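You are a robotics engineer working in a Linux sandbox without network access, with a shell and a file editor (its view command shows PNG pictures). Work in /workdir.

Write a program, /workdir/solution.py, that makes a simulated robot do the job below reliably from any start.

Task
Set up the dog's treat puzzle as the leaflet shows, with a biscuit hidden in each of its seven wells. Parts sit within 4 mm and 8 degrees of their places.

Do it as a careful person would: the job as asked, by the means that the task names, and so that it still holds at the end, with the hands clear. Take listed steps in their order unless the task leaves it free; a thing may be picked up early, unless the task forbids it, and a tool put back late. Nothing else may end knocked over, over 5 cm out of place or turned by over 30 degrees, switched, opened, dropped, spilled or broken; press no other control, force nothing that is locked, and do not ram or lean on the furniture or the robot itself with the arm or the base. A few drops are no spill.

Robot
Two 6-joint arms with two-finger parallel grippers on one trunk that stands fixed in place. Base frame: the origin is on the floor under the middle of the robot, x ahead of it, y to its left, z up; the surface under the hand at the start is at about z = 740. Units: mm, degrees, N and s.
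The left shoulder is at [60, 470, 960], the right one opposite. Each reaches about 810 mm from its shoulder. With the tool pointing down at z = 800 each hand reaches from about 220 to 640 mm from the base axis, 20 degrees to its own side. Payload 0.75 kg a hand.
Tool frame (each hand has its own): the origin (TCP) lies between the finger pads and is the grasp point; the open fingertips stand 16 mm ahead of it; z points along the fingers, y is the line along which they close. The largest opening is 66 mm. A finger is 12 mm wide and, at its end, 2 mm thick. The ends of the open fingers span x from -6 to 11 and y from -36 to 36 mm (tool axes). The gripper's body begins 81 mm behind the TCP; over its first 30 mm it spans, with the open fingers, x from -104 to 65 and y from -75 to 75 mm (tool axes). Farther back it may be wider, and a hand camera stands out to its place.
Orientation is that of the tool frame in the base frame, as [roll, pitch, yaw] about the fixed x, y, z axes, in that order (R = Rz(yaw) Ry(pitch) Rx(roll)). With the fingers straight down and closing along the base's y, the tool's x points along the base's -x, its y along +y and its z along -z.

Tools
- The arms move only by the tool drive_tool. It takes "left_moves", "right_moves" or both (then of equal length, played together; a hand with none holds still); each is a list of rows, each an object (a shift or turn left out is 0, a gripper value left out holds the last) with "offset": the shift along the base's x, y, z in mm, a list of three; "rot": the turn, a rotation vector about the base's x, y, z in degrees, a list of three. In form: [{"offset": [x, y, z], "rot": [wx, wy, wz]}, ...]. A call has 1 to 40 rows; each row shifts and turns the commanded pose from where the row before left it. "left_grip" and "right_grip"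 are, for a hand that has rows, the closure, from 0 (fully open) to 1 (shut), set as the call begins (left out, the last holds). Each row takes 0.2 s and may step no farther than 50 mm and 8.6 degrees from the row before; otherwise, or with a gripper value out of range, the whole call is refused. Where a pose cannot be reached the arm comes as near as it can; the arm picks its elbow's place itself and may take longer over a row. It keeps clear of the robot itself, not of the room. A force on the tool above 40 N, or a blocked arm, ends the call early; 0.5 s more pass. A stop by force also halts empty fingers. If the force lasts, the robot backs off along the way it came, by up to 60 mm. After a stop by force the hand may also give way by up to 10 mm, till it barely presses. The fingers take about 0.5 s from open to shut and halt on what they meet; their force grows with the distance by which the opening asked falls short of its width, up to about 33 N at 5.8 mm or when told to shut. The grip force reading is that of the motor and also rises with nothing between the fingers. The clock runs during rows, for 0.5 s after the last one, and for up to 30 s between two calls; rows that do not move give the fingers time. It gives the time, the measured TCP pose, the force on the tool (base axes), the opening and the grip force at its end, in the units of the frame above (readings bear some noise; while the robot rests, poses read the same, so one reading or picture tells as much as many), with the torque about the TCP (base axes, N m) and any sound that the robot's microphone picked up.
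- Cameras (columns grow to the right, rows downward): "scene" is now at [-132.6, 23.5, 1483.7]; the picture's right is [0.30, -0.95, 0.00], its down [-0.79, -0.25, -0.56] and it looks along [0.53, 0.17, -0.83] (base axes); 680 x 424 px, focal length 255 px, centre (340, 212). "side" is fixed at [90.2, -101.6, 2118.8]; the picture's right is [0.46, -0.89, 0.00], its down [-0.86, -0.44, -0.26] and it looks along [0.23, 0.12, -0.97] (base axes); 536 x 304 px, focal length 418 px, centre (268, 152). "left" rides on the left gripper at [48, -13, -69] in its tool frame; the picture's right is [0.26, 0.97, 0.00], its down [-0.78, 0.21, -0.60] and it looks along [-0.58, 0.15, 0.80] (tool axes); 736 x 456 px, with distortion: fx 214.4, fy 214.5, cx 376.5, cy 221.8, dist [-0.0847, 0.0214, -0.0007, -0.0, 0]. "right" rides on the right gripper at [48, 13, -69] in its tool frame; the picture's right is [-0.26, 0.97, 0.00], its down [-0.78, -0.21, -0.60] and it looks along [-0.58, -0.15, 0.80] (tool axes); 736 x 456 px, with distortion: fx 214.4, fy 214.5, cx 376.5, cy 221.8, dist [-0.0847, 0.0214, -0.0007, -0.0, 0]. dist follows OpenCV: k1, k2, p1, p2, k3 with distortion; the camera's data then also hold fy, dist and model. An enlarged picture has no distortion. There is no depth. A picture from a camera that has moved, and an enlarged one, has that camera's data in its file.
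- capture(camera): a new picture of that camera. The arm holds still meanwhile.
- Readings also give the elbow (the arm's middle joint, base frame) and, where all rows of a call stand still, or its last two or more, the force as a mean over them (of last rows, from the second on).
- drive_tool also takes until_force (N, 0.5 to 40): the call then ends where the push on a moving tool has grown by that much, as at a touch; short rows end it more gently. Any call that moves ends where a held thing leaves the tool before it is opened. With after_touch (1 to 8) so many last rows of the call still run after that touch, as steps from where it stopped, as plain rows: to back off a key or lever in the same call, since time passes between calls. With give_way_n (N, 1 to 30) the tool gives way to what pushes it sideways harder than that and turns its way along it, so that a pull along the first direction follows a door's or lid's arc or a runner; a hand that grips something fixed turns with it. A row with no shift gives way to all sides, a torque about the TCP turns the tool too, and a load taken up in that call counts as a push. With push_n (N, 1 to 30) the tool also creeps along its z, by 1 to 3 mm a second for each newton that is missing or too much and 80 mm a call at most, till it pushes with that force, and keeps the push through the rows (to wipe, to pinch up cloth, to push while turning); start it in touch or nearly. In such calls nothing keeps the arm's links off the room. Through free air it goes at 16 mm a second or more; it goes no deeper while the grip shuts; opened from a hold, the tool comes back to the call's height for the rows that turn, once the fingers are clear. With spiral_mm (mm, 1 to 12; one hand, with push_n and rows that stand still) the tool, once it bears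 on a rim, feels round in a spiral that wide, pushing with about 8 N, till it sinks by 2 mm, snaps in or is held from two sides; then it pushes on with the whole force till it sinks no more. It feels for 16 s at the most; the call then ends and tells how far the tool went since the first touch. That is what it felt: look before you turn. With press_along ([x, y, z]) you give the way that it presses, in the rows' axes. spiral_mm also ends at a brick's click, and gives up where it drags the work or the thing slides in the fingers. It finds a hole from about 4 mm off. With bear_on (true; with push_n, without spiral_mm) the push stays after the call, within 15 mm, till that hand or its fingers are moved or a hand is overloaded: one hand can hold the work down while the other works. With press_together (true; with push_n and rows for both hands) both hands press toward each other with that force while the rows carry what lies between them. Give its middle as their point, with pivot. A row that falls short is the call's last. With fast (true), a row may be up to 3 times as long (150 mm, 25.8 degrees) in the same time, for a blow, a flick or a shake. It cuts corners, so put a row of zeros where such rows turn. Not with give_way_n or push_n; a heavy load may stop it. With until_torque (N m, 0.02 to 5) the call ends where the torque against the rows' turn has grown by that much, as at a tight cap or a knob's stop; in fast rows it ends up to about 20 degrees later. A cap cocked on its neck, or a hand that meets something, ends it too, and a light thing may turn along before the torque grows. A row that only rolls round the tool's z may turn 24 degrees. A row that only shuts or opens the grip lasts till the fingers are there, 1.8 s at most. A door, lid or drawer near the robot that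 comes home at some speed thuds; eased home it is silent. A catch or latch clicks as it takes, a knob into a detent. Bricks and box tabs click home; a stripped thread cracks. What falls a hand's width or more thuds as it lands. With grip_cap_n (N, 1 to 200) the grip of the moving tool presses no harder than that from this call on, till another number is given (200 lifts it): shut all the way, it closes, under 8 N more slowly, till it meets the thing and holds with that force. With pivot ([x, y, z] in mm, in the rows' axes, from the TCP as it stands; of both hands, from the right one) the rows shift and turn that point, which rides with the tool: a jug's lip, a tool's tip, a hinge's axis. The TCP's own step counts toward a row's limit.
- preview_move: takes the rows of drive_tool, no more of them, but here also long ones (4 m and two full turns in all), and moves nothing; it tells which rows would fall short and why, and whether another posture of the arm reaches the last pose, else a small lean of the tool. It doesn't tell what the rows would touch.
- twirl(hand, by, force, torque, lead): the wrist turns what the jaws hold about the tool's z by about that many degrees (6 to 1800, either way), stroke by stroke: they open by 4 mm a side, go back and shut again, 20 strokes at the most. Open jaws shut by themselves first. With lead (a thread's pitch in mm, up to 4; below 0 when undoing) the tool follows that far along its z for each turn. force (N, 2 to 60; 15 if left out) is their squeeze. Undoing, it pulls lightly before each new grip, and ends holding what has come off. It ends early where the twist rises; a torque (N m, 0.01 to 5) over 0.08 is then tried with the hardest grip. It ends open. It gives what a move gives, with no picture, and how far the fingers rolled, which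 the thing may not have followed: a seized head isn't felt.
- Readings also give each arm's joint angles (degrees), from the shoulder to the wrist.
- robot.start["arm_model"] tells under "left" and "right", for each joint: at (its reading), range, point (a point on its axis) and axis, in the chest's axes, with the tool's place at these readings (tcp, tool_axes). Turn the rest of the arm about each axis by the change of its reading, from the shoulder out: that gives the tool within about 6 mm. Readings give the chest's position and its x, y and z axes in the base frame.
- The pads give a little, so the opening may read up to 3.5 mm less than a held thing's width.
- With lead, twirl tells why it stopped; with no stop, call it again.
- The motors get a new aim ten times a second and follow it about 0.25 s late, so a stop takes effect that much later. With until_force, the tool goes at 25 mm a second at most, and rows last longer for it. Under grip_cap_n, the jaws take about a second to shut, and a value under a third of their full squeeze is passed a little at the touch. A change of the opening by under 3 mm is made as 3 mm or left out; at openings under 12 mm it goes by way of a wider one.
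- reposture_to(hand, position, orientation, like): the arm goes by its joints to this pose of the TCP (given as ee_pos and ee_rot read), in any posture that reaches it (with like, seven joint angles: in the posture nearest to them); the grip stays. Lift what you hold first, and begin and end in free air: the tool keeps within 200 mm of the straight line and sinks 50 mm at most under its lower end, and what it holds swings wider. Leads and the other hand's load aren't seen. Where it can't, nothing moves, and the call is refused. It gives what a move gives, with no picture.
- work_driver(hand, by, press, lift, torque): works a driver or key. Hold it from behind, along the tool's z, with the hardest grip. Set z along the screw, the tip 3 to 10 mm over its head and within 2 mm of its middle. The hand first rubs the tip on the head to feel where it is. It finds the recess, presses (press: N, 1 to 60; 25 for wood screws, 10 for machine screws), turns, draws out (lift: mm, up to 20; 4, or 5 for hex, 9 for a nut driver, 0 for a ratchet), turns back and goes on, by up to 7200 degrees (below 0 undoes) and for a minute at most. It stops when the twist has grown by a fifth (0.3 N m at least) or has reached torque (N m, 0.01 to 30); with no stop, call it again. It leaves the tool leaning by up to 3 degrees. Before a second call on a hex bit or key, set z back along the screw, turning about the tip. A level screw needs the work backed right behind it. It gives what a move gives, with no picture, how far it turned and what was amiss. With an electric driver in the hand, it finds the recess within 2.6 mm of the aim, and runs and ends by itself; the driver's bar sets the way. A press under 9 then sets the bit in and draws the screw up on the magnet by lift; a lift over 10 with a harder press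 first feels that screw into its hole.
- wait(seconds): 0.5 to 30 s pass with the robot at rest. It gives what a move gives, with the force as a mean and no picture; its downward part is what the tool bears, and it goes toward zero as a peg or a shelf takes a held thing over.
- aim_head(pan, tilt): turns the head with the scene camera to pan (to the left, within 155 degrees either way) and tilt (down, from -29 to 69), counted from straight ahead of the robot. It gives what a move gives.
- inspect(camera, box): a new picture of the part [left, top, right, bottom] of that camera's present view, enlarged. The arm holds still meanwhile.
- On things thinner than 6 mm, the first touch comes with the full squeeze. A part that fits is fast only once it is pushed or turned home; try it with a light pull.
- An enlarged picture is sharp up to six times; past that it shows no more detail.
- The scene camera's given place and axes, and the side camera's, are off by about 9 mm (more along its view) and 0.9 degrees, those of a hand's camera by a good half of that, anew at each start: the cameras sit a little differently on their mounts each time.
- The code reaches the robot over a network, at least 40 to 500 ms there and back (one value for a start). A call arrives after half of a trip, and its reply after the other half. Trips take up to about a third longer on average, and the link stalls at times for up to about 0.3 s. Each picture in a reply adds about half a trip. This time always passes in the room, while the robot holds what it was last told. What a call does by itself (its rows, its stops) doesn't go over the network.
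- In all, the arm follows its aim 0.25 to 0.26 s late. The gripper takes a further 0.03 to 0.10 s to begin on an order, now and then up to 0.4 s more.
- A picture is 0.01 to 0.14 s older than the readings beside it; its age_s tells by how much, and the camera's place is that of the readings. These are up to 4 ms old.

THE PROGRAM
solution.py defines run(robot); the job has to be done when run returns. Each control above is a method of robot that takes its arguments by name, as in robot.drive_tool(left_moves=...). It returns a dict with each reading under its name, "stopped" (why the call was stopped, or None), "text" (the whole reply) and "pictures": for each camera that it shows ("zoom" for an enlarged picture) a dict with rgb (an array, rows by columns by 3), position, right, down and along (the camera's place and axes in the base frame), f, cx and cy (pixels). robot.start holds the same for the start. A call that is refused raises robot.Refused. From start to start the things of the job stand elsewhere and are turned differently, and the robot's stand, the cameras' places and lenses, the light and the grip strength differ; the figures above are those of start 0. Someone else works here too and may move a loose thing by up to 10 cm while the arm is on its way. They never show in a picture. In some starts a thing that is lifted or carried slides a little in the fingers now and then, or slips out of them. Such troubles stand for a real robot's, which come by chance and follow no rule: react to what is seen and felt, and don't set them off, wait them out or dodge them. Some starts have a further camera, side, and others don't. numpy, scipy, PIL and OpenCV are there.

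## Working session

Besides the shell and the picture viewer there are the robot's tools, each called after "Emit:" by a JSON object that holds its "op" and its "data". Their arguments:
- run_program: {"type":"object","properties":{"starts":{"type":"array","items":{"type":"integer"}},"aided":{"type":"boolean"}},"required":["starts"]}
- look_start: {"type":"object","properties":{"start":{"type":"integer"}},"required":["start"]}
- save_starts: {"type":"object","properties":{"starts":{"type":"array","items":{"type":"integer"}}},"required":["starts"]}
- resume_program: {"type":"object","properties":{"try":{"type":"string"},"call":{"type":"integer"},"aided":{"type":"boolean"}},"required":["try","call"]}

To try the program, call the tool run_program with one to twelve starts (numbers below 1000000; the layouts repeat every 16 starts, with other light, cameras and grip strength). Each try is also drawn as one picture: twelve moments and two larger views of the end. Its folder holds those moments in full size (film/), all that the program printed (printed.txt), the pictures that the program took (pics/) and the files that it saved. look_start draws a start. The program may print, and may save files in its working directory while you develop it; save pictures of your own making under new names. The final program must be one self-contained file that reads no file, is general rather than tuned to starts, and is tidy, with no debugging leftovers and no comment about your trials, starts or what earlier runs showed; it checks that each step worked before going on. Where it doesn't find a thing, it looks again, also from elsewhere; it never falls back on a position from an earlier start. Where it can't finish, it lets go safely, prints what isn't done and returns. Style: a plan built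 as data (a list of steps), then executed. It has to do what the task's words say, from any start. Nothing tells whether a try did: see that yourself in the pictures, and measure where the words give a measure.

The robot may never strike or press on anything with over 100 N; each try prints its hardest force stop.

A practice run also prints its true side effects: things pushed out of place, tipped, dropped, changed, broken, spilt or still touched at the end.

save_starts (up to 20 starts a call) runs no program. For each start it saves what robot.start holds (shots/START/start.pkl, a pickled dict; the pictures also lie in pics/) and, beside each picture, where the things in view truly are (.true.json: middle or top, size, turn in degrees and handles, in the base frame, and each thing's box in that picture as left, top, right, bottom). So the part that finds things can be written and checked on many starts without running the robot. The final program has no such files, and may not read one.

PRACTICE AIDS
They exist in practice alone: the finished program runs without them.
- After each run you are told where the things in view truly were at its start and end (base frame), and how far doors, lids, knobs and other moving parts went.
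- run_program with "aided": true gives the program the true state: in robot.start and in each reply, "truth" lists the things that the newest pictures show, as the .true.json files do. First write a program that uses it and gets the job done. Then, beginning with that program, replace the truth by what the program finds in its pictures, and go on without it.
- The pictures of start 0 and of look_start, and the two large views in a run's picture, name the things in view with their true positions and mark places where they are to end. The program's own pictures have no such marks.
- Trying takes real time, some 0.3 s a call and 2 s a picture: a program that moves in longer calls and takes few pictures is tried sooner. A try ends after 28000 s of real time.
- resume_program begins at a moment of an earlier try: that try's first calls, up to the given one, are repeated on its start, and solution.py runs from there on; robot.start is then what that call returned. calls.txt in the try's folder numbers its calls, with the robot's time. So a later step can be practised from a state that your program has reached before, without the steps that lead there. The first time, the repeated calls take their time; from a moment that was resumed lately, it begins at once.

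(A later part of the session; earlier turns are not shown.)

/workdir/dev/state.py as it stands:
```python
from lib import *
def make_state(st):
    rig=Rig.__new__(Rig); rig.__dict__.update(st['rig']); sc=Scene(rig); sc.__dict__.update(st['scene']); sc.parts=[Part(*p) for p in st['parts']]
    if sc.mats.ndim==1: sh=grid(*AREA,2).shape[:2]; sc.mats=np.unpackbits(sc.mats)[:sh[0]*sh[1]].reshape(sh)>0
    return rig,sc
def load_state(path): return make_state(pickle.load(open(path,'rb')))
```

```bash
cd /workdir && cat src/50_scene.py; cat dev/strip.py; cat build.sh; ls runs/025_start122 runs/025_start122/film
```

```text
# ---------------------------------------------------------------- what lies where

AREA = np.array([[150.0, -820.0], [1000.0, 820.0]])
MAT_HEIGHT = 7.0
STOCK = {"biscuit": 7, "blue": 1, "red": 1, "yellow": 1, "bone": 1, "green": 2, "orange": 2}


def grid(low, high, cell):
    return np.mgrid[low[0]:high[0]:cell, low[1]:high[1]:cell].transpose(1, 2, 0)


def cells(points, cell):
    """Indices of the points in a map of the area."""
    index = np.clip(points[..., :2] - AREA[0] + cell / 2, 0, AREA[1] - AREA[0] - 1) // cell
    return index[..., 0].astype(int), index[..., 1].astype(int)


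def footprint(points, cell):
    mask = np.zeros(((AREA[1] - AREA[0]) // cell).astype(int), np.uint8)
    return cv2.fillConvexPoly(mask, cv2.convexHull(np.int32(cells(points, cell)[::-1]).T.copy()), 1) > 0


def at_height(places, z):
    return np.concatenate([places, np.broadcast_to(z, places.shape[:-1])[..., None]], -1)


def peaks(score, apart, least, count):
    """Indices of the highest local maxima."""
    found = np.argwhere((score >= cv2.dilate(score, np.ones((apart, apart)))) & (score > least))
    return distinct(found[np.argsort(-score[tuple(found.T)])], apart / 2, count).astype(int)


def mean_over(image, rows, columns=None):
    return cv2.blur(np.float32(image), (int(columns or rows) | 1, int(rows) | 1))


@dataclass(eq=False)
class Part:
    kind: str
    pose: np.ndarray
    score: float = 1.0      # how well it fitted when last seen
    seat: np.ndarray = None     # its pose on the board, once it sits there

    def __str__(self):
        return KINDS[self.kind].title

    @property
    def shape(self):
        return KINDS[self.kind].shape

    @property
    def centre(self):
        return apply(self.pose, UP * self.shape.middle)

    @property
    def bottom(self):
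        return apply(self.pose, self.shape.points)[:, 2].min()

    @property
    def sunk(self):
        """How far the pose has it in the table, beyond what a fit may be off."""
        return max(TABLE - 4 - self.bottom, 0)

    @property
    def peak(self):
        return max(apply(self.pose, self.shape.points), key=lambda point: point[2])


def laid(shape, place, rotation):
    """The pose of a shape that is turned so, with its middle over the place and its lowest point as high as that."""
    T = pose(place, rotation) @ pose(-UP * shape.middle)
    return raised(T, place[2] - apply(T, shape.points)[..., 2].min())


class Sheltered:
    """A part's shape without the edges that the board hides."""

    def __init__(self, shape, on_board):
        self.shape, self.on_board = shape, on_board

    def edges(self, eye):
        rows = self.shape.edges(eye)
        if (np.abs(self.on_board[:2, 3]) > np.add(Board.HALF, 80)).any():
            return rows
        return rows[Board.shows(apply(self.on_board, rows[:, :3]) + UP * 0.7, apply(self.on_board, eye))]


class Scene:
    """The board, the parts, the mats and the leaflet, as the cameras have shown them."""

    def __init__(self, rig):
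        self.rig = rig
        self.parts = []
        self.casts = {}
        self.leaflet = np.zeros((0, 3))
        self.mats = np.zeros(grid(*AREA, 2).shape[:2], bool)
        self.front = AREA[0, 0]     # of the table
        self.fallen = set()         # the kinds of which a part may have tumbled
        self.failures = []          # poses of a hand in which the present step went wrong

    @property
    def loose(self):
        return [part for part in self.parts if part.seat is None]

    @property
    def placed(self):
        return [part for part in self.parts if part.seat is not None]

    def without(self, part):
        return [other for other in self.parts if other is not part]

    def follow_board(self):
        for part in self.placed:
            part.pose = self.rig.board @ part.seat

    def view(self, name, picture, gap=None):
        view = View(name, picture, self.casts.get(name, (0, 0)))
        if gap is not None:
            view.blocked = view.silhouette(inv(self.rig.mount(name)), Fingers(gap).solids, picture["f"] / 80)
        return view

    def onto(self, view, points, *images):
        """Whether the points are in sight, and what the images show there."""
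        pixels = view.pixels(inv(self.rig.camera(view)), points)
        in_sight = view.inside(pixels, 0) & (sample(np.float32(view.blocked), pixels) < 0.5)
        return [in_sight] + [sample(np.float32(image), pixels) for image in images]

    def hidden_by(self, view, parts, grow=2):
        to_camera, mask = inv(self.rig.camera(view)), np.zeros_like(view.blocked)
        for part in parts:
            if view.inside(view.pixels(to_camera, part.centre), -150):
                mask |= view.silhouette(to_camera @ part.pose, part.shape.solids)
        return grown(mask, grow)

    def sight_fingers(self, view, gap):
        def seen():
            return inv(self.rig.mount(view.name))

        guess, cov = self.rig.expect(seen)
        fit = Tracker(view, Fingers(gap), Fingers.cues(view)).search(guess, 1.5 * cov + spread(0.1, 0.3))
        if fit.match > 0.7:
            self.rig.learn(seen, fit.pose, fit.cov + spread(0.2, 0.2))
        return fit.match > 0.7

    def sight_board(self, view, doubts=((0.3, 0.1), (8, 3))):
        """The board's pose as the view has it, or None. It may have shifted and turned by each doubt in turn."""
        def seen():
            return inv(self.rig.camera(view)) @ self.rig.board

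        self.follow_board()
        tracker = Tracker(view, Board(), Board.cues(view), self.hidden_by(view, self.parts))
        for doubt in doubts:
            self.rig.loosen_board(*doubt)
            guess, cov = self.rig.expect(seen)
            noise = spread(0.05, 0.5)
            if view.name in SHOULDERS:
                noise = spread(0.2, 0.7, inv(guess) @ inv(self.rig.mount(view.name)))
            fit = tracker.search(guess, 1.5 * cov + 3 * noise, 3000)
            if fit.match > 0.5 and fit.count > 80:
                self.rig.learn(seen, fit.pose, fit.cov + noise)
                self.follow_board()
                if view.name not in self.casts:
                    deck = view.silhouette(fit.pose, [box(125, 83, 26, Board.DECK)]) & ~tracker.blocked
                    self.casts[view.name] = np.median(view.tint[deck], 0)
                return self.rig.camera(view) @ fit.pose
        return None

    def spot_board(self, view):
        """Likely places of the board, as x, y and yaw: cool grey oblongs on the table."""
        found = []
        for yaw in range(-180, 0, 10):
            frame = pose((*AREA.mean(0), TABLE), rot_z(yaw))
            points = apply(frame, at_height(grid((-850, -850), (850, 850), 5), Board.DECK))
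            in_sight, tint, grey = self.onto(view, points, view.tint, view.grey)
            in_sight &= ((points[..., :2] > AREA[0]) & (points[..., :2] < AREA[1])).all(2)
            tint = tint - np.median(tint[in_sight], 0) + TINTS["wood"]
            like = in_sight & (np.hypot(tint[..., 0], tint[..., 1]) < 0.16) & (grey > 0.4 * np.median(grey[in_sight]))
            score = 1.6 * mean_over(like, 50, 34) - mean_over(like, 66, 52)
            found += [(score[i, j], *points[i, j, :2], yaw) for i, j in peaks(score, 40, 0.5, 3)]
        return distinct(np.array(sorted(found, reverse=True)).reshape(-1, 4)[:, 1:], 150, 3)

    def sight_table(self, view):
        """Notes the front edge of the table, the mats and the leaflet."""
        points = at_height(grid(*AREA, 2), TABLE + 3)
        in_sight, wood, mat, grey, light = self.onto(
            view, points, view.coloured(["wood", "biscuit"]), view.coloured(["mat"]), view.coloured(["grey"]), view.grey)
        usual = np.median(light[in_sight & (wood > 0.5)])
        bare = (in_sight & (wood > 0.5) & (light > 0.55 * usual))[:, np.abs(points[0, :, 1]) < 450]
        self.front = points[np.argmax(bare.mean(1) > 0.6), 0, 0]

        def patches(mask, least):
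            solid = np.uint8(grown(grown(mask & in_sight, -2), 2))
            contours = cv2.findContours(solid, cv2.RETR_EXTERNAL, cv2.CHAIN_APPROX_SIMPLE)[0]
            return [np.float32(c[:, 0, ::-1] * 2 + AREA[0]) for c in contours if cv2.contourArea(c) * 4 > least]

        self.mats = np.zeros_like(self.mats)
        for patch in patches((mat > 0.5) & (light > 0.4 * usual), 20000):
            self.mats |= footprint(cv2.boxPoints(cv2.minAreaRect(patch)), 2)
        behind = apply(inv(self.rig.board), points)[..., 1] > Board.HALF[1] + 50
        for patch in sorted(patches(behind & (grey > 0.5) & (light > usual), 20000), key=cv2.contourArea)[-1:]:
            corners = cv2.approxPolyDP(cv2.convexHull(patch), 14, True)[:, 0]
            sides = np.stack([corners, np.roll(corners, -1, 0)], 1)
            foot = at_height(max(sides, key=lambda ends: ends[0, 1] - ends[1, 1]), TABLE)
            along = unit(foot[1] - foot[0])
            foot, back = foot + np.outer((-15, 15), along), np.cross(UP, along)
            self.leaflet = np.vstack([foot, foot + 130 * back + 280 * UP, foot + 200 * back + 280 * UP, foot + 200 * back])

    def on_board(self, points):
        return (np.abs(apply(inv(self.rig.board), points)[..., :2]) < Board.HALF).all(-1)

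    def floor(self, shape, places):
        """About the height at which a part would stand at these places."""
        points = at_height(places.reshape(-1, 2), TABLE)
        height, on_board = MAT_HEIGHT * mean_over(self.mats, 11)[cells(points, 2)], self.on_board(points)
        under = apply(inv(self.rig.board), points)[on_board, None] + circle(0, 0, 0, 0.7 * shape.half_width, count=8)[:, :3]
        height[on_board] = Board.height(under[..., 0], under[..., 1]).max(1)
        return TABLE + height.reshape(places.shape[:-1])

    def grounded(self, view, part):
        """A part's distance shows worst, so one that stands flat is moved along the line of sight, nearer to its floor."""
        off, ray = self.floor(part.shape, part.pose[:2, 3]) - part.pose[2, 3], part.centre - self.rig.camera(view)[:3, 3]
        return pose(0.6 * off * ray / ray[2]) @ part.pose if lean_of(part.pose) < 3 and abs(off) < 5 else part.pose

    def tracker(self, view, kind, guess, others):
        eye = self.rig.camera(view)[:3, 3]
        distance = norm(Part(kind, guess).centre - eye)
        in_front = [other for other in others if norm(other.centre - eye) < distance - 5]
        shape = Sheltered(KINDS[kind].shape, inv(self.rig.board) @ guess)
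        return Tracker(view, shape, KINDS[kind].cues(view), self.hidden_by(view, in_front))

    def rate(self, tracker, kind, fit):
        """The part where the fit has it, scored by its edges, its colour and how it stands out all round."""
        view, colour = tracker.view, tracker.cues[COLOUR]
        part = Part(kind, self.rig.camera(view) @ fit.pose, 0.0)
        inside = view.silhouette(fit.pose, part.shape.clear, -1) & ~tracker.blocked
        edges, pixels, normals = tracker.edges(fit.pose)
        beside = (pixels + normals * (2 + 0.05 * np.sqrt(inside.sum())))[None, edges[:, 6] == COLOUR]
        if inside.any() and beside.size:
            fill = view.coloured(KINDS[kind].tints)[inside].mean()
            stands_out = np.clip((np.median(colour[inside]) - sample(colour, beside)) / 0.15, 0, 1).mean()
            framed = view.inside(view.pixels(fit.pose, part.shape.points)).mean()
            part.score = fit.match * np.sqrt(stands_out) * min(fill / 0.6, 1) * min(fit.count / 30, framed / 0.8, 1)
        return part

    def track(self, view, kind, guess, cov, others=()):
        """The part as it is seen near a guessed pose."""
        tracker = self.tracker(view, kind, guess, others)
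        return self.rate(tracker, kind, tracker.search(inv(self.rig.camera(view)) @ guess, cov, 800))

    def examine(self, view, kind, place, others):
        """The part standing about there, turned any way, flat or on an edge."""
        shape, to_camera = KINDS[kind].shape, inv(self.rig.camera(view))
        tracker = self.tracker(view, kind, pose(place), others)
        turn, doubt = 12 if shape.period else 0.01, 2.5 if view.name in SHOULDERS else 1.0
        found = []
        for lean, rise, bonus in ((min(200 / shape.radius, 15), 3.0, 0.0), (0.3, doubt, 0.04)):
            fits = [tracker.search(to_camera @ pose(place, rot_z(yaw)), spread((lean, lean, turn), (7, 7, 2)), 800, 3)
                    for yaw in ((0, 30, 60) if shape.period else (0,))]
            best = inv(to_camera) @ max(fits, key=lambda fit: fit.match).pose
            for quarter in (0, 90) if shape.period else (0,):
                flat = pose((*best[:2, 3], place[2]), rot_z(yaw_of(best) + quarter))
                fit = tracker.refine(to_camera @ spun(best, quarter), to_camera @ flat,
                                     spread((lean, lean, turn), (8, 8, rise)), (3, 2, 1.5, 1, 0.8, 0.8))
                found.append((fit.match + bonus - 0.04 * Part(kind, inv(to_camera) @ fit.pose).sunk, fit))
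        return self.rate(tracker, kind, max(found, key=lambda pair: pair[0])[1])

    def examine_tumbled(self, view, kind, place, others, rests, doubt):
        """The part lying about there in one of these ways."""
        shape = KINDS[kind].shape

        def near(place, rotation, turn, shift):
            guess = laid(shape, at_height(place[:2], self.floor(shape, place[:2])), rotation)
            part = self.track(view, kind, guess, spread(turn, (shift, shift, 4), pose(UP * shape.middle, rotation.T)), others)
            part.score /= 1 + (min(abs(lean - lean_of(part.pose)) for lean, _ in rests) / 25) ** 2 + part.sunk / 12
            return part

        found = [near(place, rot_z(fall) @ rot_y(lean) @ rot_z(-azimuth), (7, 7, 12), doubt)
                 for lean, azimuth in rests for fall in range(0, 360 if lean < 180 else shape.period or 1, 30)]
        for share in (0.7, 0.3):
            best = sorted(found, key=lambda part: -part.score)[:4]
            found = [near(part.centre, part.pose[:3, :3], 5, share * doubt) for part in best]
        return max(found, key=lambda part: part.score)

    def find(self, view, low, high):
        """The loose parts that the view shows within these bounds."""
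        places = at_height(grid(low, high, 10), TABLE)
        places = places[self.onto(view, places)[0]][:, :2]
        if not len(places):
            return []
        places = grid(places.min(0) - 50, places.max(0) + 50, 2)
        found, placed = [], self.placed
        to_camera = inv(self.rig.camera(view))
        taken = self.hidden_by(view, placed) | view.silhouette(to_camera, [self.leaflet])
        board = view.silhouette(to_camera @ self.rig.board, [box(*Board.HALF, 0, Board.LIP)], 2)
        for name, kind in KINDS.items():
            size, floor = kind.shape.half_width, self.floor(kind.shape, places)
            in_sight, fill, colour = self.onto(view, at_height(places, floor + kind.shape.middle),
                                               view.coloured(kind.tints) & ~taken, kind.cues(view)[COLOUR])
            inner, outer = (mean_over(colour * in_sight, k * size) / (mean_over(in_sight, k * size) + 1e-3) for k in (0.7, 2))
            score = mean_over(fill * in_sight, 0.7 * size) * np.tanh((inner - outer) / 0.3)
            score *= ((places > low) & (places < high)).all(2)
            for i, j in peaks(np.float32(score), int(1.6 * size), 0.15, STOCK[name] + 4):
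                place = np.r_[places[i, j], floor[i, j]]
                found.append(self.examine(view, name, place, placed))
                if name in self.fallen and found[-1].score < 0.72:
                    other = self.examine_tumbled(view, name, place, placed, kind.shape.rests, 10)
                    if other.score > max(found[-1].score + 0.1, 0.68 if view.name in SHOULDERS else 0.55):
                        found[-1] = other
                if kind.pale and self.onto(view, found[-1].centre[None, None], board)[1] > 0.5:
                    found[-1].score *= 0.6
        return [part for part in found if part.score > 0.45]

    def add(self, found):
        """Takes in sightings, the best first, unless their place is taken or all of their kind are known."""
        for part in sorted(found, key=lambda part: -part.score):
            if sum(other.kind == part.kind for other in self.parts) < STOCK[part.kind] and not any(
                    norm((other.centre - part.centre)[:2]) < 0.7 * (other.shape.half_width + part.shape.half_width)
                    for other in self.loose):
                self.parts.append(part)

    def update(self, found, wanted):
        """Takes in sightings from nearby. Tells whether the wanted part was among them."""
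        stale = self.loose
        for reach in (25, 130):
            for part in sorted(found, key=lambda part: -part.score):
                like = [old for old in stale if old.kind == part.kind and norm(old.centre - part.centre) < reach]
                if like and (reach == 25 or wanted in like):
                    old = min(like, key=lambda old: norm(old.centre - part.centre)) if reach == 25 else wanted
                    if old is wanted or part.score > 0.6:
                        old.pose, old.score = part.pose, part.score
                    stale.remove(old)
                    found = [other for other in found if norm(other.centre - part.centre) > 15]
        self.add([part for part in found if part.score > 0.6])
        return wanted not in stale


"""strip.py RUN n1 n2 ... (picture numbers) or RUN a-b:step -> pics/m1.png"""
import sys,glob,os,cv2,numpy as np
ims=[]
for a in sys.argv[1:]:
    if 'start' in a: fs=sorted(glob.glob(f'/workdir/runs/{a}/pics/*.png')); continue
    if '-' in a:
        r,_,st=a.partition(':'); lo,hi=map(int,r.split('-')); sel=[f for f in fs if lo<=int(os.path.basename(f).split('_')[0])<=hi][::int(st or 1)]
    else: sel=[min(fs,key=lambda f:abs(int(os.path.basename(f).split('_')[0])-int(a)))]
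    for f in sel:
        im=cv2.imread(f); im=im if 'zoom' in f or 'scene' in f else im[20:330,130:630]
        im=cv2.resize(im,(320,200),interpolation=cv2.INTER_AREA); cv2.putText(im,os.path.basename(f)[:-4],(4,14),0,.5,(0,255,255),1); ims.append(im)
ims+=[ims[0]*0]*(-len(ims)%4)
cv2.imwrite('/workdir/pics/m1.png',np.vstack([np.hstack(ims[k:k+4]) for k in range(0,len(ims),4)]))
#!/bin/bash
# build.sh final | build.sh dev [PICK] [RESUME]
cd /workdir
cat src/*.py > solution.py
if [ "$1" != final ]; then printf '\nPICK = %s\nRESUME = %s\n' "${2:-None}" "${3:-None}" >> solution.py; cat ${EXTRA:-} dev/hook.py >> solution.py; fi
python3 -c "import ast;ast.parse(open('/workdir/solution.py').read())"
runs/025_start122:
calls.txt
film
film.png
pics
printed.txt
solution.py

runs/025_start122/film:
00_0s.png
01_34s.png
02_78s.png
03_123s.png
04_195s.png
05_285s.png
06_360s.png
07_512s.png
08_702s.png
09_858s.png
10_875s.png
11_919s.png
```

```bash
cd /workdir && cat runs/025_start122/printed.txt | cut -c1-600; sed -n 312,335p runs/025_start122/calls.txt | cut -c1-260; ls runs/025_start122/pics | grep png | tail -60 | tr '\n' ' '
```

```text
Setback: stopped in row 6 (right hand): the held thing left the tool; the commanded pose is now the measured one
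Stopped: no loose orange cup was found. Not done: put the orange cup to (32.0, 46.0) on the board; put the green cup to (96.0, 46.0) on the board
312 798.4 s drive_tool
313 798.5 s capture
314 801.4 s drive_tool
315 801.5 s capture
316 804.4 s drive_tool
317 807.1 s drive_tool
318 807.2 s capture
319 815.6 s drive_tool
320 824.5 s drive_tool
321 824.7 s capture
322 835.8 s drive_tool
323 839.1 s drive_tool
324 839.2 s capture
325 842.0 s drive_tool
326 844.6 s drive_tool
327 846.5 s drive_tool
328 848.0 s drive_tool
329 849.8 s drive_tool
330 851.2 s drive_tool
331 856.4 s drive_tool
332 857.2 s reposture_to
333 858.4 s aim_head
334 858.5 s capture
335 859.1 s inspect
306_left.png 313_right.png 316_right.png 320_right.png 323_right.png 326_right.png 329_left.png 332_left.png 336_left.png 339_left.png 342_left.png 344_left.png 346_left.png 351_left.png 355_left.png 357_left.png 359_left.png 361_left.png 364_left.png 367_right.png 371_right.png 381_scene.png 382_zoom.png 384_scene.png 385_zoom.png 386_zoom.png 387_zoom.png 389_scene.png 390_zoom.png 391_zoom.png 392_zoom.png 394_scene.png 395_zoom.png 396_zoom.png 397_zoom.png 398_zoom.png 399_zoom.png 400_zoom.png 401_zoom.png 402_zoom.png 403_zoom.png 404_zoom.png 406_scene.png 407_zoom.png 408_zoom.png 409_zoom.png 410_zoom.png 411_zoom.png 412_zoom.png 413_zoom.png 414_zoom.png 416_scene.png 417_zoom.png 418_zoom.png 419_zoom.png 420_zoom.png 421_zoom.png 422_zoom.png 423_zoom.png 424_zoom.png 
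```

```bash
cd /workdir && cat dev/hook.py; cat dev/show.py | head -40
```

```text
# ================================================================ DEV HOOK
import pickle, time, copy, os, traceback
np.set_printoptions(precision=1, suppress=True, linewidth=200)
DEV = dict(calls=0, truth=None, events=[], ctl=[], t=0.0, file=None)
def _log(*a):
    if DEV['file'] is None: DEV['file'] = open('dev.txt', 'w')
    print(f"[{DEV['calls']}]", *a, file=DEV['file'], flush=True)
class _Robot:
    def __init__(self, robot):
        self._r, self.start, self.Refused = robot, robot.start, robot.Refused
    def __getattr__(self, name):
        f = getattr(self._r, name)
        def call(**kw):
            DEV['calls'] += 1
            r = f(**kw)
            if 'time_s' in r and name != 'capture': DEV.setdefault('raw', []).append((DEV['calls'], name, kw, {k: v for k, v in r.items() if k not in ('pictures', 'truth')}))
            if r.get('truth'): DEV['truth'] = r['truth']
            DEV['t'] = r.get('time_s', DEV['t']); DEV['reply'] = r
            if r.get('stopped') or 'reach' in r['text'] or 'sound' in r['text'].lower() or 'heard' in r['text'].lower(): _log('REPLY', name, r.get('stopped'), r['text'][:400].replace('\n', ' | '))
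            return r
        return call
def _kind(t): return [k for k in ('biscuit', 'blue', 'red', 'yellow', 'bone', 'green', 'orange', 'board', '') if k in t['name']][0]
def _true(scene, part):
    tr = DEV['truth'] or []
    b = [t for t in tr if _kind(t) == 'board']
    if b: DEV['B'] = pose(b[0]['centre'][:2] + [740], rot_z(b[0]['yaw']))
    c = [t for t in tr if _kind(t) == part.kind]
    if not c or 'B' not in DEV: return ''
    mine = apply(inv(scene.rig.board) @ part.pose, UP * part.shape.height / 2)
    t = min(c, key=lambda t: norm(apply(inv(DEV['B']), t['centre']) - mine))
    return f"true {apply(inv(DEV['B']), t['centre']) - UP * part.shape.height / 2} tilt {t['tilt']}" + (f" yaw {wrap(t['yaw'] - yaw_of(DEV['B']), 180):.0f}" if part.shape.period else '')
def _desc(scene, part):
    T = inv(scene.rig.board) @ part.pose
    return f"{part.kind} {part.score:.2f} at {T[:3, 3]} lean {lean_of(T):.1f} yaw {wrap(yaw_of(T), 180):.1f}"
def _wrap(cls, name):
    def deco(g):
        f = getattr(cls, name)
        setattr(cls, name, lambda self, *a, **k: g(f, self, *a, **k))
    return deco
@_wrap(Scene, 'view')
def _(f, self, *a, **k):
    v = f(self, *a, **k); v.call = DEV['calls']
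    if 'job' in DEV: DEV.setdefault('looks', {})[v.call] = copy.deepcopy(_state(DEV['job'], False))
    return v
@_wrap(Job, 'work')
def _(f, self): DEV['job'] = self; return f(self)
@_wrap(Job, 'note_failure')
def _(f, self): _log('NOTE failure'); return f(self)
@_wrap(Scene, 'examine_tumbled')
def _(f, self, view, *a, **k):
    DEV['quiet'] = True; p = f(self, view, *a, **k); DEV['quiet'] = False
    if view.name != 'scene': _log('  tumbled', _desc(self, p), _true(self, p)); DEV['events'].append((view.call, view.name, p.kind, inv(self.rig.camera(view)) @ p.pose, p.score))
    return p
@_wrap(Job, 'check_wells')
def _(f, self, view):
    n = len(self.scene.parts); f(self, view)
    for p in self.scene.parts[n:]: _log('WELL filled', p.seat[:2, 3])
@_wrap(Scene, 'track')
def _(f, self, view, *a, **k):
    p = f(self, view, *a, **k)
    if DEV.get('quiet'): return p
    _log('  track', _desc(self, p), _true(self, p))
    DEV['events'].append((view.call, view.name, p.kind, inv(self.rig.camera(view)) @ p.pose, p.score)); return p
@_wrap(Scene, 'find')
def _(f, self, view, *a, **k):
    F = f(self, view, *a, **k)
    for p in F:
        DEV['events'].append((view.call, view.name, p.kind, inv(self.rig.camera(view)) @ p.pose, p.score))
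        if view.name != 'scene': _log('  found', _desc(self, p), _true(self, p))
    return F
@_wrap(Scene, 'sight_board')
def _(f, self, view, *a, **k):
    before = inv(self.rig.camera(view)) @ self.rig.board
    B = f(self, view, *a, **k)
    if B is None: _log('  board NOT SEEN', DEV['bfit'])
    else:
        T = inv(self.rig.camera(view)) @ B; DEV['events'].append((view.call, view.name, 'board', T, 1))
        _log('  board', DEV['bfit'], 'off', motion_of(inv(before) @ T) / np.repeat([DEG, 1], 3), 'rest', motion_of(inv(self.rig.board) @ B) / np.repeat([DEG, 1], 3))
    return B
@_wrap(Arm, 'move')
def _(f, self, goal, *a, **k):
    d0 = difference(goal, self.tool); f(self, goal, *a, **k)
    _log('  move', self.side, d0, '->', difference(self.tool, goal), 'F', np.array(DEV['reply'][self.side + '_wrist_force']))
@_wrap(Arm, 'follow')
def _(f, self, *s, **k):
    f(self, *s, **k); _log('  follow', self.side, s[-1][-1][:3, 3], '->', difference(self.tool, s[-1][-1]), 'q', self.q.round())
@_wrap(Arm, 'drive')
def _(f, self, s, *a, **k):
    before = (self.q, self.aim.copy(), self.way.copy(), self.trim.copy()); f(self, s, *a, **k)
    DEV['ctl'].append((DEV['calls'], self.side, *before, s[-1][-1], self.q, self.aim.copy(), self.way.copy(), k.get('free', True), len(s)))
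@_wrap(Arm, 'set_gap')
def _(f, self, gap, **k):
    t = self.tool; f(self, gap, **k); _log('  gap', gap, '->', self.gap, 'force', DEV['reply'][self.side + '_gripper_force'], 'moved', difference(self.tool, t)[:3])
@_wrap(Arm, 'reposture')
def _(f, self, T):
    f(self, T); _log('reposture', self.aim - self.q, DEV['reply']['text'][:200].replace('\n', ' | '))
@_wrap(Job, 'take')
def _(f, self, part, leg, *a):
    _log('TAKE', _desc(self.scene, part), leg.side, 'tilt', leg.grip and leg.grip.tilt, f'cost {leg.cost:.1f}', 'final', leg.final); r = f(self, part, leg, *a)
    _log('TOOK', r and (r.side, r.grip.tilt, int(r.azimuth), round(float(r.cost), 1), r.final)); return r
@_wrap(Job, 'fit')
def _(f, self, *a):
    n = DEV['calls']; r = f(self, *a); _log('FIT', self.load.part.kind, r, DEV['calls'] - n); return r
@_wrap(Job, 'sight_seat')
def _(f, self, view, board, part, *a):
    f(self, view, board, part, *a); _log('SEAT', part.kind, None if part.seat is None else (part.seat[:2, 3], round(lean_of(part.seat))))
@_wrap(Job, 'review')
def _(f, self):
    f(self); _log('REVIEW', [str(s) for s in self.undone])
@_wrap(Setback, '__init__')
def _(f, self, *a):
    f(self, *a); _log('SETBACK', *a)
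@_wrap(Tracker, 'search')
def _(f, self, *a, **k):
    r = f(self, *a, **k)
    if isinstance(self.shape, Board): DEV['bfit'] = f'{r.match:.2f}/{r.count}'
    return r
@_wrap(Job, 'survey')
def _(f, self, *a):
    f(self, *a); _log('SURVEY', len(self.scene.parts), 'front', self.scene.front, [(p.kind[:3], round(float(p.score), 2)) for p in self.scene.loose])
    for p in self.scene.loose:
        if lean_of(p.pose) > 25: _log('  TUMBLED', _desc(self.scene, p), _true(self.scene, p))
def _state(job, mats=True):
    return dict(rig=job.rig.__dict__, scene={k: v if mats or k != 'mats' else np.packbits(v) for k, v in job.scene.__dict__.items() if k not in ('rig', 'parts')}, parts=[(p.kind, p.pose, p.score, p.seat) for p in job.scene.parts],
                arms={s: {k: v for k, v in a.__dict__.items() if k not in ('robot', 'rig')} for s, a in job.arms.items()}, out=job.out and job.out.side, calls=DEV['calls'])
def _stepper(name):
    @_wrap(Job, name)
    def _(f, self, step):
        pickle.dump(_state(self), open(f"state{DEV['calls']}.pkl", 'wb'))
        _log('STEP', self.plan.index(step), step, f"t {DEV['t']:.0f} cpu {time.process_time():.0f} real {time.time() - DEV['t0']:.0f}"); return f(self, step)
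_stepper('put'); _stepper('slide')
_run = run
def run(robot):
    DEV['t0'] = time.time()
    if RESUME:
        st = pickle.load(open(RESUME, 'rb')); DEV['calls'] = st['calls']
        def init(self, robot, plan):
            self.robot, self.plan, self.load, self.rig = robot, plan, None, Rig.__new__(Rig); self.rig.__dict__.update(st['rig']); self.scene = Scene(self.rig); self.scene.__dict__.update(st['scene'])
            self.scene.parts = [Part(*p) for p in st['parts']]; self.arms = {s: Arm.__new__(Arm) for s in SHOULDERS}
            for s, a in self.arms.items(): a.__dict__.update(st['arms'][s], robot=robot, rig=self.rig)
            self.setbacks = (Setback, robot.Refused)
            self.out, self.uncalibrated = st['out'] and self.arms[st['out']], []
        Job.__init__, Job.prepare = init, lambda self: None
        stock = Job.take_stock
        def first(self): Job.take_stock = stock
        Job.take_stock = first
    if PICK is not None:
        plan2 = [s for i, s in enumerate(leaflet_plan()) if i in PICK]; globals()['leaflet_plan'] = lambda: plan2
    try: _run(_Robot(robot))
    except Exception: _log(traceback.format_exc()); print(traceback.format_exc()[-600:])
    _log('END', f"t {DEV['t']:.0f} cpu {time.process_time():.0f} real {time.time() - DEV['t0']:.0f}")
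    pickle.dump(DEV.get('raw'), open('raw.pkl', 'wb')); pickle.dump(DEV.get('looks', {}), open('looks.pkl', 'wb'))
    pickle.dump((DEV['events'], DEV['ctl']), open('events.pkl', 'wb'))
"""show.py run:call ... -> pics/m1.png, crops round the last tracked part of each call"""
from state import *
import re
from functools import lru_cache
@lru_cache(4)
def run_data(d):
    caps=[int(l.split()[0]) for l in open(d+'/calls.txt') if 'capture' in l or 'inspect' in l]
    pics=sorted((f for f in glob.glob(d+'/pics/*.png') if '/000_' not in f),key=lambda f:int(os.path.basename(f).split('_')[0]))
    return dict(zip(caps[len(caps)-len(pics):],pics)),pickle.load(open(d+'/events.pkl','rb'))[0],{r[0]:r[3] for r in pickle.load(open(d+'/raw.pkl','rb'))}
@lru_cache(2)
def looks_of(d): return pickle.load(open(d+'/looks.pkl','rb')) if os.path.exists(d+'/looks.pkl') else {}
def view_at(d,call):
    pics,ev,raw=run_data(d); f=pics[call]; name=f[:-4].split('_')[-1].replace('zoom','scene')
    looks=looks_of(d)
    if call in looks: rig,sc=make_state(pickle.loads(pickle.dumps(looks[call])))
    else: rig,sc=load_state(d+'/state%d.pkl'%max([n for n in (int(g.split('state')[1][:-4]) for g in glob.glob(d+'/state*.pkl')) if n<=call] or [27]))
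    r=raw[max(n for n in raw if n<call)]; v=sc.view(name,loadpic(f[:-4]),r[name+'_finger_gap'] if name!='scene' else None)
    if name!='scene': v.given=read_pose(r,name)@rig.mounts[name]
    return sc,v,[e for e in ev if e[0]==call]
if __name__=='__main__':
    ims=[]
    for a in sys.argv[1:]:
        d,call,*k=a.split(':'); d='runs/'+d; sc,v,ev=view_at(d,int(call)); ev=[e for e in ev if e[2]!='board']
        if k==['w'] or not ev: ims.append(cv2.resize(v.rgb[...,::-1],(484,300))[:,92:392].copy()); continue
        e=ev[int(k[0]) if k else -1]; ims.append(crop_fit(sc,v,Part(e[2],sc.rig.camera(v)@e[3],e[4])))
    montage(ims,min(len(ims),4),(300,300))
```

```bash
cd /workdir && python3 dev/strip.py 025_start122 367 371 381 382 384 385 386 387 && sed -n 318,345p runs/025_start122/calls.txt | cut -c1-200; head -c 1500 runs/025_start122/pics/371_right.json
```

```text
318 807.2 s capture
319 815.6 s drive_tool
320 824.5 s drive_tool
321 824.7 s capture
322 835.8 s drive_tool
323 839.1 s drive_tool
324 839.2 s capture
325 842.0 s drive_tool
326 844.6 s drive_tool
327 846.5 s drive_tool
328 848.0 s drive_tool
329 849.8 s drive_tool
330 851.2 s drive_tool
331 856.4 s drive_tool
332 857.2 s reposture_to
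333 858.4 s aim_head
334 858.5 s capture
335 859.1 s inspect
336 860.8 s aim_head
337 860.9 s capture
338 861.3 s inspect
339 862.1 s inspect
340 865.7 s inspect
341 867.5 s aim_head
342 867.7 s capture
343 868.0 s inspect
344 869.1 s inspect
345 872.9 s inspect
{"position": [244.5, -280.1, 866.1], "right": [0.8706, 0.4847, 0.0847], "down": [0.2498, -0.5836, 0.7727], "along": [0.424, -0.6515, -0.6291], "f": 214.4, "cx": 376.5, "cy": 221.8, "fy": 214.5, "dist": [-0.0847, 0.0214, -0.0007, -0.0, 0], "model": "radial", "age_s": 0.025}
```

View /workdir/pics/m1.png

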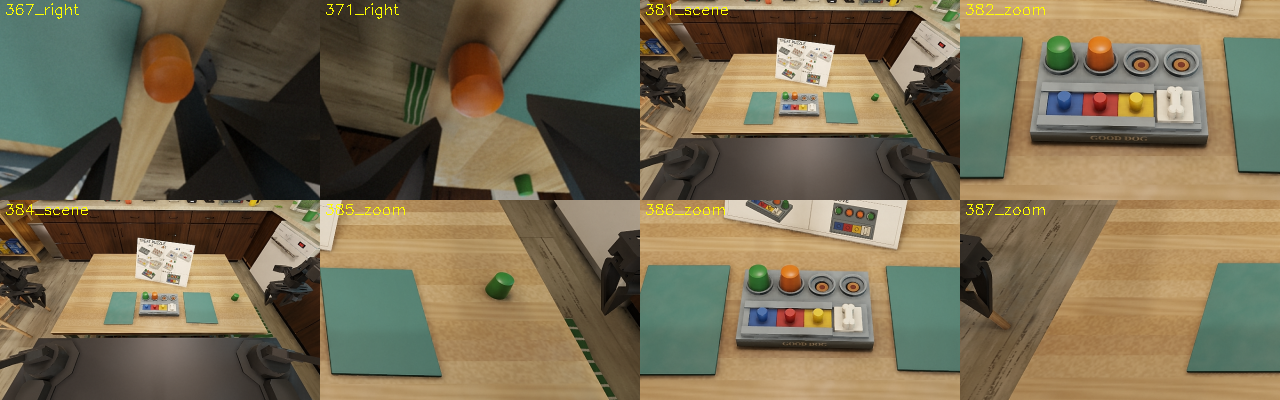

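```bash
cd /workdir && grep -h "left the tool" runs/*/printed.txt | sort | uniq -c; grep -l "left the tool" runs/*/printed.txt; for r in $(grep -l "left the tool" runs/*/dev.txt); do echo $r; grep -B6 -A3 "REPLY.*left the tool" $r | cut -c1-330; done | head -120
```

```text
      1 Setback: stopped in row 16 (right hand): the held thing left the tool; the commanded pose is now the measured one
      1 Setback: stopped in row 4 (left hand): the held thing left the tool; the commanded pose is now the measured one
      3 Setback: stopped in row 6 (right hand): the held thing left the tool; the commanded pose is now the measured one
      1 Setback: stopped in row 7 (right hand): the held thing left the tool; the commanded pose is now the measured one
      1 Setback: stopped in row 8 (left hand): the held thing left the tool; the commanded pose is now the measured one
      1 Setback: stopped in row 9 (left hand): the held thing left the tool; the commanded pose is now the measured one
      1 Setback: stopped in row 9 (right hand): the held thing left the tool; the commanded pose is now the measured one
runs/013_start6/printed.txt
runs/014_start14/printed.txt
runs/018_start14/printed.txt
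runs/023_start100/printed.txt
runs/023_start103/printed.txt
runs/025_start119/printed.txt
runs/025_start122/printed.txt
runs/025_start127/printed.txt
runs/013_start6/dev.txt
[529]   found orange 0.93 at [-249.4    4.     7.2] lean 0.1 yaw 82.6 true [-250.4    3.5    6.5] tilt 0
[530]   follow left [439.6 211.6 817.7] -> [ 0.  -0.2 -0.8  0.1 -0.2  0.1] q [-30.  25. 107. -21.  34.  57.]
[531]   track orange 0.93 at [-249.4    3.9    6.9] lean 0.4 yaw 82.6 true [-250.4    3.5    6.5] tilt 0
[532]   move left [  0.    0.2 -27.5   0.    0.5  -0.1] -> [-0.   1.1 -0.4  0.5  0.2 -0.2] F [-4.6  1.7  1.3]
[533]   gap 0 -> 38.3 force 7.6 moved [ 0.6  0.3 -0.4]
[533] TOOK ('left', 20, 290, 1.8, True)
[534] REPLY drive_tool stopped in row 8 (left hand): the held thing left the tool; the commanded pose is now the measured one time_s: 1312.1 | left_ee_pos: [446.3, 201.0, 868.6] | left_ee_rot: [179.4, 18.4, 110.3] | left_wrist_force: [-2.9, 0.7, -0.8] | left_moment: [-0.07, -0.13, 0.09] | left_finger_gap: 14.1 | left_gripper_for
[534] SETBACK stopped in row 8 (left hand): the held thing left the tool; the commanded pose is now the measured one
[535]   follow left [446.7 204.2 873.6] -> [ 0.4 -1.3  6.1 -0.3 -0.1 -0.2] q [-30.  20. 100. -16.  46.  49.]
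[536]   follow left [ 260.  520. 1020.] -> [ 3.5 -0.2  7.   0.4 -1.  -0.4] q [ 13. -29. 124.   2.  84.  12.]
runs/014_start14/dev.txt
[63]   move left [-1.5  0.3 -8.   0.  -0.  -0. ] -> [ 0.9 -0.2  6.5  0.1  0.   0. ] F [-0.3  3.3  2.3]
[64]   move left [-0.9  0.2 -6.5 -0.1 -0.  -0. ] -> [0.1 0.1 5.9 0.2 0.1 0. ] F [ 0.6 -1.7  1.6]
[65] REPLY drive_tool None time_s: 156.2 | left_ee_pos: [263.5, -145.4, 770.0] | left_ee_rot: [177.6, 25.8, 107.0] | left_wrist_force: [1.0, -3.6, 0.7] | left_moment: [0.03, 0.05, 0.02] | left_finger_gap: 43.6 | left_gripper_force: 0.1 | left_joint angles: [72.4, 58.0, 0.0, 55.3, -3.3, 41.0, 1.9] | left_elbow: [146.9, 197.3, 106
[65]   move left [-0.1 -0.1 -5.9 -0.2 -0.1 -0. ] -> [-0.   0.3  5.6  0.2  0.1  0. ] F [ 1.  -3.6  0.7]
[66]   gap 0 -> 24.4 force 6.8 moved [-0.8 -0.8 -0.3]
[66] TOOK ('left', 25, 290, 2.8, True)
[67] REPLY drive_tool stopped in row 4 (left hand): the held thing left the tool; the commanded pose is now the measured one time_s: 160.8 | left_ee_pos: [263.7, -146.9, 820.2] | left_ee_rot: [177.5, 25.8, 107.1] | left_wrist_force: [-3.4, 7.9, 0.1] | left_moment: [-0.18, -0.03, 0.01] | left_finger_gap: 0.0 | left_gripper_force:
[67] SETBACK stopped in row 4 (left hand): the held thing left the tool; the commanded pose is now the measured one
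[67] NOTE failure
[68]   follow left [ 271.7 -140.4  850. ] -> [ 1.9 -4.9 19.  -1.1 -0.4 -0.2] q [-72.  50.  50.   3.  52.  -1.]
runs/018_start14/dev.txt
[285]   found green 0.87 at [-117.8  150.2   -2.5] lean 0.0 yaw 89.7 true [-117.   149.    -0.5] tilt 0
[286]   follow left [593.9 132.9 806.8] -> [-2.1  1.8 -2.9  0.6  0.6  0. ] q [-34.  54.  54.   4.  51.  -4.]
[287]   track green 0.92 at [-117.6  150.7   -2.4] lean 0.5 yaw 89.7 true [-117.   149.    -0.5] tilt 0
[288]   move left [  1.2  -1.4 -22.4  -0.7  -1.   -0. ] -> [-0.9 -0.9 -1.3  0.4  0.9  0.3] F [-8.   5.9  2.6]
[289]   gap 0 -> 38.6 force 8.1 moved [-0.3 -1.  -0.4]
[289] TOOK ('left', 20, 330, 2.7, False)
[290] REPLY drive_tool stopped in row 9 (left hand): the held thing left the tool; the commanded pose is now the measured one time_s: 916.6 | left_ee_pos: [588.5, 117.1, 876.7] | left_ee_rot: [177.8, 21.2, 147.4] | left_wrist_force: [6.4, -4.2, 0.9] | left_moment: [0.07, 0.17, 0.02] | left_finger_gap: 10.2 | left_gripper_force: 
[290] SETBACK stopped in row 9 (left hand): the held thing left the tool; the commanded pose is now the measured one
[290] NOTE failure
[291]   gap 17.2 -> 17.2 force 0.1 moved [-0.2  0.1 -0.8]
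```

```bash
cd /workdir && cat > dev/peek.py <<'EOF'
import numpy as np
def show(tag, r):
    print(tag, r.get('time_s'), r.get('right_ee_pos'), r.get('right_ee_rot'), r.get('right_finger_gap'),
          [(t['name'], t['centre'], t['tilt']) for t in r.get('truth', []) if 'orange' in t['name']])
def run(robot):
    print(robot.start['text'][:500])
    show('start', robot.start)
    for k in range(5):
        show('cap', robot.capture(camera='right'))
        show('cap', robot.capture(camera='scene'))
        robot.wait(seconds=0.5)
EOF
cp dev/peek.py solution.py
```

```text
(no output)
```

Emit:
{"op": "resume_program", "data": {"try": "025_start122", "call": 328, "aided": true}}

```text
start 122: the program ran to its end; ended at 856 s after 15 calls; force stops 0; side effects: puzzle cup2 on the floor; picture: runs/026_start122/film.png
truly, at the start (base frame, mm): dog puzzle board middle [453.0, -7.0, 759.0], turned -91.0 degrees; round dog biscuit middle [386.0, -531.0, 747.0], turned 127.0 degrees; round dog biscuit middle [311.0, -120.0, 747.0], turned -135.0 degrees; round dog biscuit middle [704.0, -335.0, 747.0], turned 165.0 degrees; round dog biscuit middle [499.0, -241.0, 754.0], turned -175.0 degrees; round dog biscuit middle [404.0, -278.0, 754.0], turned 88.0 degrees; round dog biscuit middle [580.0, -196.0, 752.0], turned -145.0 degrees; round dog biscuit middle [542.0, -261.0, 754.0], turned 66.0 degrees; blue sliding cover middle [664.0, 307.0, 753.0], turned -42.0 degrees; red sliding cover middle [483.0, 201.0, 760.0], turned -10.0 degrees; yellow sliding cover middle [297.0, 324.0, 759.0], turned -21.0 degrees; bone stop block middle [484.0, 308.0, 761.0], turned -136.0 degrees; green hiding cup middle [388.0, 406.0, 762.0], turned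 -169.0 degrees; orange hiding cup middle [557.0, 177.0, 769.0], turned 139.0 degrees; orange hiding cup middle [281.0, -342.0, 762.0], turned -153.0 degrees; green hiding cup middle [511.0, -547.0, 762.0], turned 137.0 degrees
truly, at the end (base frame, mm): dog puzzle board middle [453.0, -6.0, 759.0], turned -91.0 degrees; round dog biscuit middle [408.0, -31.0, 757.0], turned 146.0 degrees; round dog biscuit middle [500.0, 90.0, 757.0], turned -108.0 degrees; round dog biscuit middle [497.0, -40.0, 757.0], turned -142.0 degrees; round dog biscuit middle [411.0, 76.0, 757.0], turned -88.0 degrees; round dog biscuit middle [410.0, 21.0, 757.0], turned 66.0 degrees; round dog biscuit middle [497.0, -104.0, 757.0], turned -51.0 degrees; round dog biscuit middle [499.0, 24.0, 757.0], turned 62.0 degrees; blue sliding cover middle [412.0, 77.0, 781.0], turned -91.0 degrees; red sliding cover middle [409.0, 24.0, 781.0], turned -91.0 degrees; yellow sliding cover middle [410.0, -29.0, 781.0], turned -91.0 degrees; bone stop block middle [407.0, -87.0, 782.0], turned 89.0 degrees; green hiding cup middle [500.0, 89.0, 790.0], turned 157.0 degrees; orange hiding cup middle [500.0, 25.0, 790.0], turned 103.0 degrees; orange hiding cup middle [220.0, -315.0, 20.0], turned -142.0 degrees; green hiding cup middle [511.0, -547.0, 762.0], turned 137.0 degrees
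time_s: 848.0
left_ee_pos: [247.7, 515.6, 1021.5]
left_ee_rot: [-177.8, -1.3, -179.7]
left_wrist_force: [1.0, 0.3, 0.3]
left_mean force: [0.31, -0.45, 0.31]
left_moment: [0.07, 0.03, 0.0]
left_finger_gap: 47.0
left_gripper_force: 0.1
left_joint angles: [-15.5, -30.2, 0.0, 125.5, 1.7, 86.4, -15.3]
left_elbow: [-36.2, 443.9, 1249.1]
right_ee_pos: [278.9, -335.2, 835.3]
right_ee_rot: [-179.4, 14.8, 133.6]
right_wrist_force: [-0.4, 0.1, -0.2]
right_mean force: [0.08, 0.1, -0.53]
right_moment: [0.0, 
start 848.0 [278.9, -335.2, 835.3] [-179.4, 14.8, 133.6] 35.5 [('orange hiding cup', [500.0, 25.0, 790.0], 0), ('orange hiding cup', [297.0, -301.0, 21.0], 97)]
cap None None None None [('orange hiding cup', [500.0, 25.0, 790.0], 0), ('orange hiding cup', [287.0, -299.0, 20.0], 96)]
cap None None None None [('orange hiding cup', [500.0, 25.0, 790.0], 0), ('orange hiding cup', [270.0, -301.0, 20.0], 96)]
cap None None None None [('orange hiding cup', [500.0, 25.0, 790.0], 0), ('orange hiding cup', [221.0, -315.0, 20.0], 96)]
cap None None None None [('orange hiding cup', [500.0, 25.0, 790.0], 0), ('orange hiding cup', [220.0, -315.0, 20.0], 96)]
cap None None None None [('orange hiding cup', [500.0, 25.0, 790.0], 0), ('orange hiding cup', [220.0, -315.0, 20.0], 96)]
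cap None None None None [('orange hiding cup', [500.0, 25.0, 790.0], 0), ('orange hiding cup', [220.0, -315.0, 20.0], 96)]
cap None None None None [('orange hiding cup', [500.0, 25.0, 790.0], 0), ('orange hiding cup', [220.0, -315.0, 20.0], 96)]
cap None None None None [('orange hiding cup', [500.0, 25.0, 790.0], 0), ('orange hiding cup', [220.0, -315.0, 20.0], 96)]
cap None None None None [('orange hiding cup', [500.0, 25.0, 790.0], 0), ('orange hiding cup', [220.0, -315.0, 20.0], 96)]
cap None None None None [('orange hiding cup', [500.0, 25.0, 790.0], 0), ('orange hiding cup', [220.0, -315.0, 20.0], 96)]
```

```bash
cd /workdir && cat > dev/peek.py <<'EOF'
import numpy as np
def cup(r): return [(t['centre'], t['tilt']) for t in r.get('truth', []) if 'orange' in t['name'] and t['centre'][1] < -100]
def run(robot):
    r = robot.start
    print(r['right_ee_pos'], r['right_ee_rot'], r['right_finger_gap'], r['right_gripper_force'])
    for k in range(10):
        r = robot.drive_tool(right_moves=[{'offset': [0, 0, 8]}])
        c = robot.capture(camera='right')
        print(r['time_s'], r['right_ee_pos'], r['right_finger_gap'], r['right_gripper_force'], r['stopped'], cup(c))
        if r['stopped']: break
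    for k in range(3):
        r = robot.wait(seconds=0.5); print(r['right_finger_gap'], cup(robot.capture(camera='right')))
EOF
cp dev/peek.py solution.py
```

```text
(no output)
```

Emit:
{"op": "resume_program", "data": {"try": "025_start122", "call": 327, "aided": true}}

```text
start 122: the program ran to its end; ended at 861 s after 26 calls; force stops 0; side effects: puzzle cup2 on the floor; picture: runs/027_start122/film.png
truly, at the start (base frame, mm): dog puzzle board middle [453.0, -7.0, 759.0], turned -91.0 degrees; round dog biscuit middle [386.0, -531.0, 747.0], turned 127.0 degrees; round dog biscuit middle [311.0, -120.0, 747.0], turned -135.0 degrees; round dog biscuit middle [704.0, -335.0, 747.0], turned 165.0 degrees; round dog biscuit middle [499.0, -241.0, 754.0], turned -175.0 degrees; round dog biscuit middle [404.0, -278.0, 754.0], turned 88.0 degrees; round dog biscuit middle [580.0, -196.0, 752.0], turned -145.0 degrees; round dog biscuit middle [542.0, -261.0, 754.0], turned 66.0 degrees; blue sliding cover middle [664.0, 307.0, 753.0], turned -42.0 degrees; red sliding cover middle [483.0, 201.0, 760.0], turned -10.0 degrees; yellow sliding cover middle [297.0, 324.0, 759.0], turned -21.0 degrees; bone stop block middle [484.0, 308.0, 761.0], turned -136.0 degrees; green hiding cup middle [388.0, 406.0, 762.0], turned -169.0 degrees; orange hiding cup middle [557.0, 177.0, 769.0], turned 139.0 degrees; orange hiding cup middle [281.0, -342.0, 762.0], turned -153.0 degrees; green hiding cup middle [511.0, -547.0, 762.0], turned 137.0 degrees
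truly, at the end (base frame, mm): dog puzzle board middle [453.0, -6.0, 759.0], turned -91.0 degrees; round dog biscuit middle [408.0, -31.0, 757.0], turned 146.0 degrees; round dog biscuit middle [500.0, 90.0, 757.0], turned -108.0 degrees; round dog biscuit middle [497.0, -40.0, 757.0], turned -142.0 degrees; round dog biscuit middle [411.0, 76.0, 757.0], turned -88.0 degrees; round dog biscuit middle [410.0, 21.0, 757.0], turned 66.0 degrees; round dog biscuit middle [497.0, -104.0, 757.0], turned -51.0 degrees; round dog biscuit middle [499.0, 24.0, 757.0], turned 62.0 degrees; blue sliding cover middle [412.0, 77.0, 781.0], turned -91.0 degrees; red sliding cover middle [409.0, 24.0, 781.0], turned -91.0 degrees; yellow sliding cover middle [410.0, -29.0, 781.0], turned -91.0 degrees; bone stop block middle [407.0, -87.0, 782.0], turned 89.0 degrees; green hiding cup middle [500.0, 89.0, 790.0], turned 157.0 degrees; orange hiding cup middle [500.0, 25.0, 790.0], turned 103.0 degrees; orange hiding cup middle [309.0, -387.0, 22.0], turned -155.0 degrees; green hiding cup middle [511.0, -547.0, 762.0], turned 137.0 degrees
[278.8, -335.4, 835.4] [-179.4, 14.8, 133.6] 28.5 0.1
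847.5 [275.7, -338.0, 838.0] 13.4 0.0 None [([312.0, -387.0, 25.0], 173)]
848.7 [276.2, -337.7, 846.4] 0.0 10.1 None [([309.0, -387.0, 22.0], 180)]
849.8 [276.1, -337.4, 853.2] 0.0 10.4 None [([309.0, -387.0, 22.0], 180)]
850.8 [276.0, -337.5, 861.0] 0.0 10.0 None [([309.0, -387.0, 22.0], 180)]
851.9 [276.5, -337.1, 868.8] 0.0 9.6 None [([309.0, -387.0, 22.0], 180)]
852.9 [277.0, -337.4, 876.6] 0.0 10.4 None [([309.0, -387.0, 22.0], 180)]
853.9 [277.5, -336.9, 885.3] 0.0 10.1 None [([309.0, -387.0, 22.0], 180)]
855.0 [277.2, -337.4, 892.8] 0.0 10.3 None [([309.0, -387.0, 22.0], 180)]
856.0 [277.9, -336.7, 900.7] 0.0 10.3 None [([309.0, -387.0, 22.0], 180)]
857.1 [277.4, -337.2, 908.8] 0.0 9.8 None [([309.0, -387.0, 22.0], 180)]
0.0 [([309.0, -387.0, 22.0], 180)]
0.0 [([309.0, -387.0, 22.0], 180)]
0.0 [([309.0, -387.0, 22.0], 180)]
```

```bash
cd /workdir && cmp dev/peek.py solution.py && echo same
```

```text
same
```

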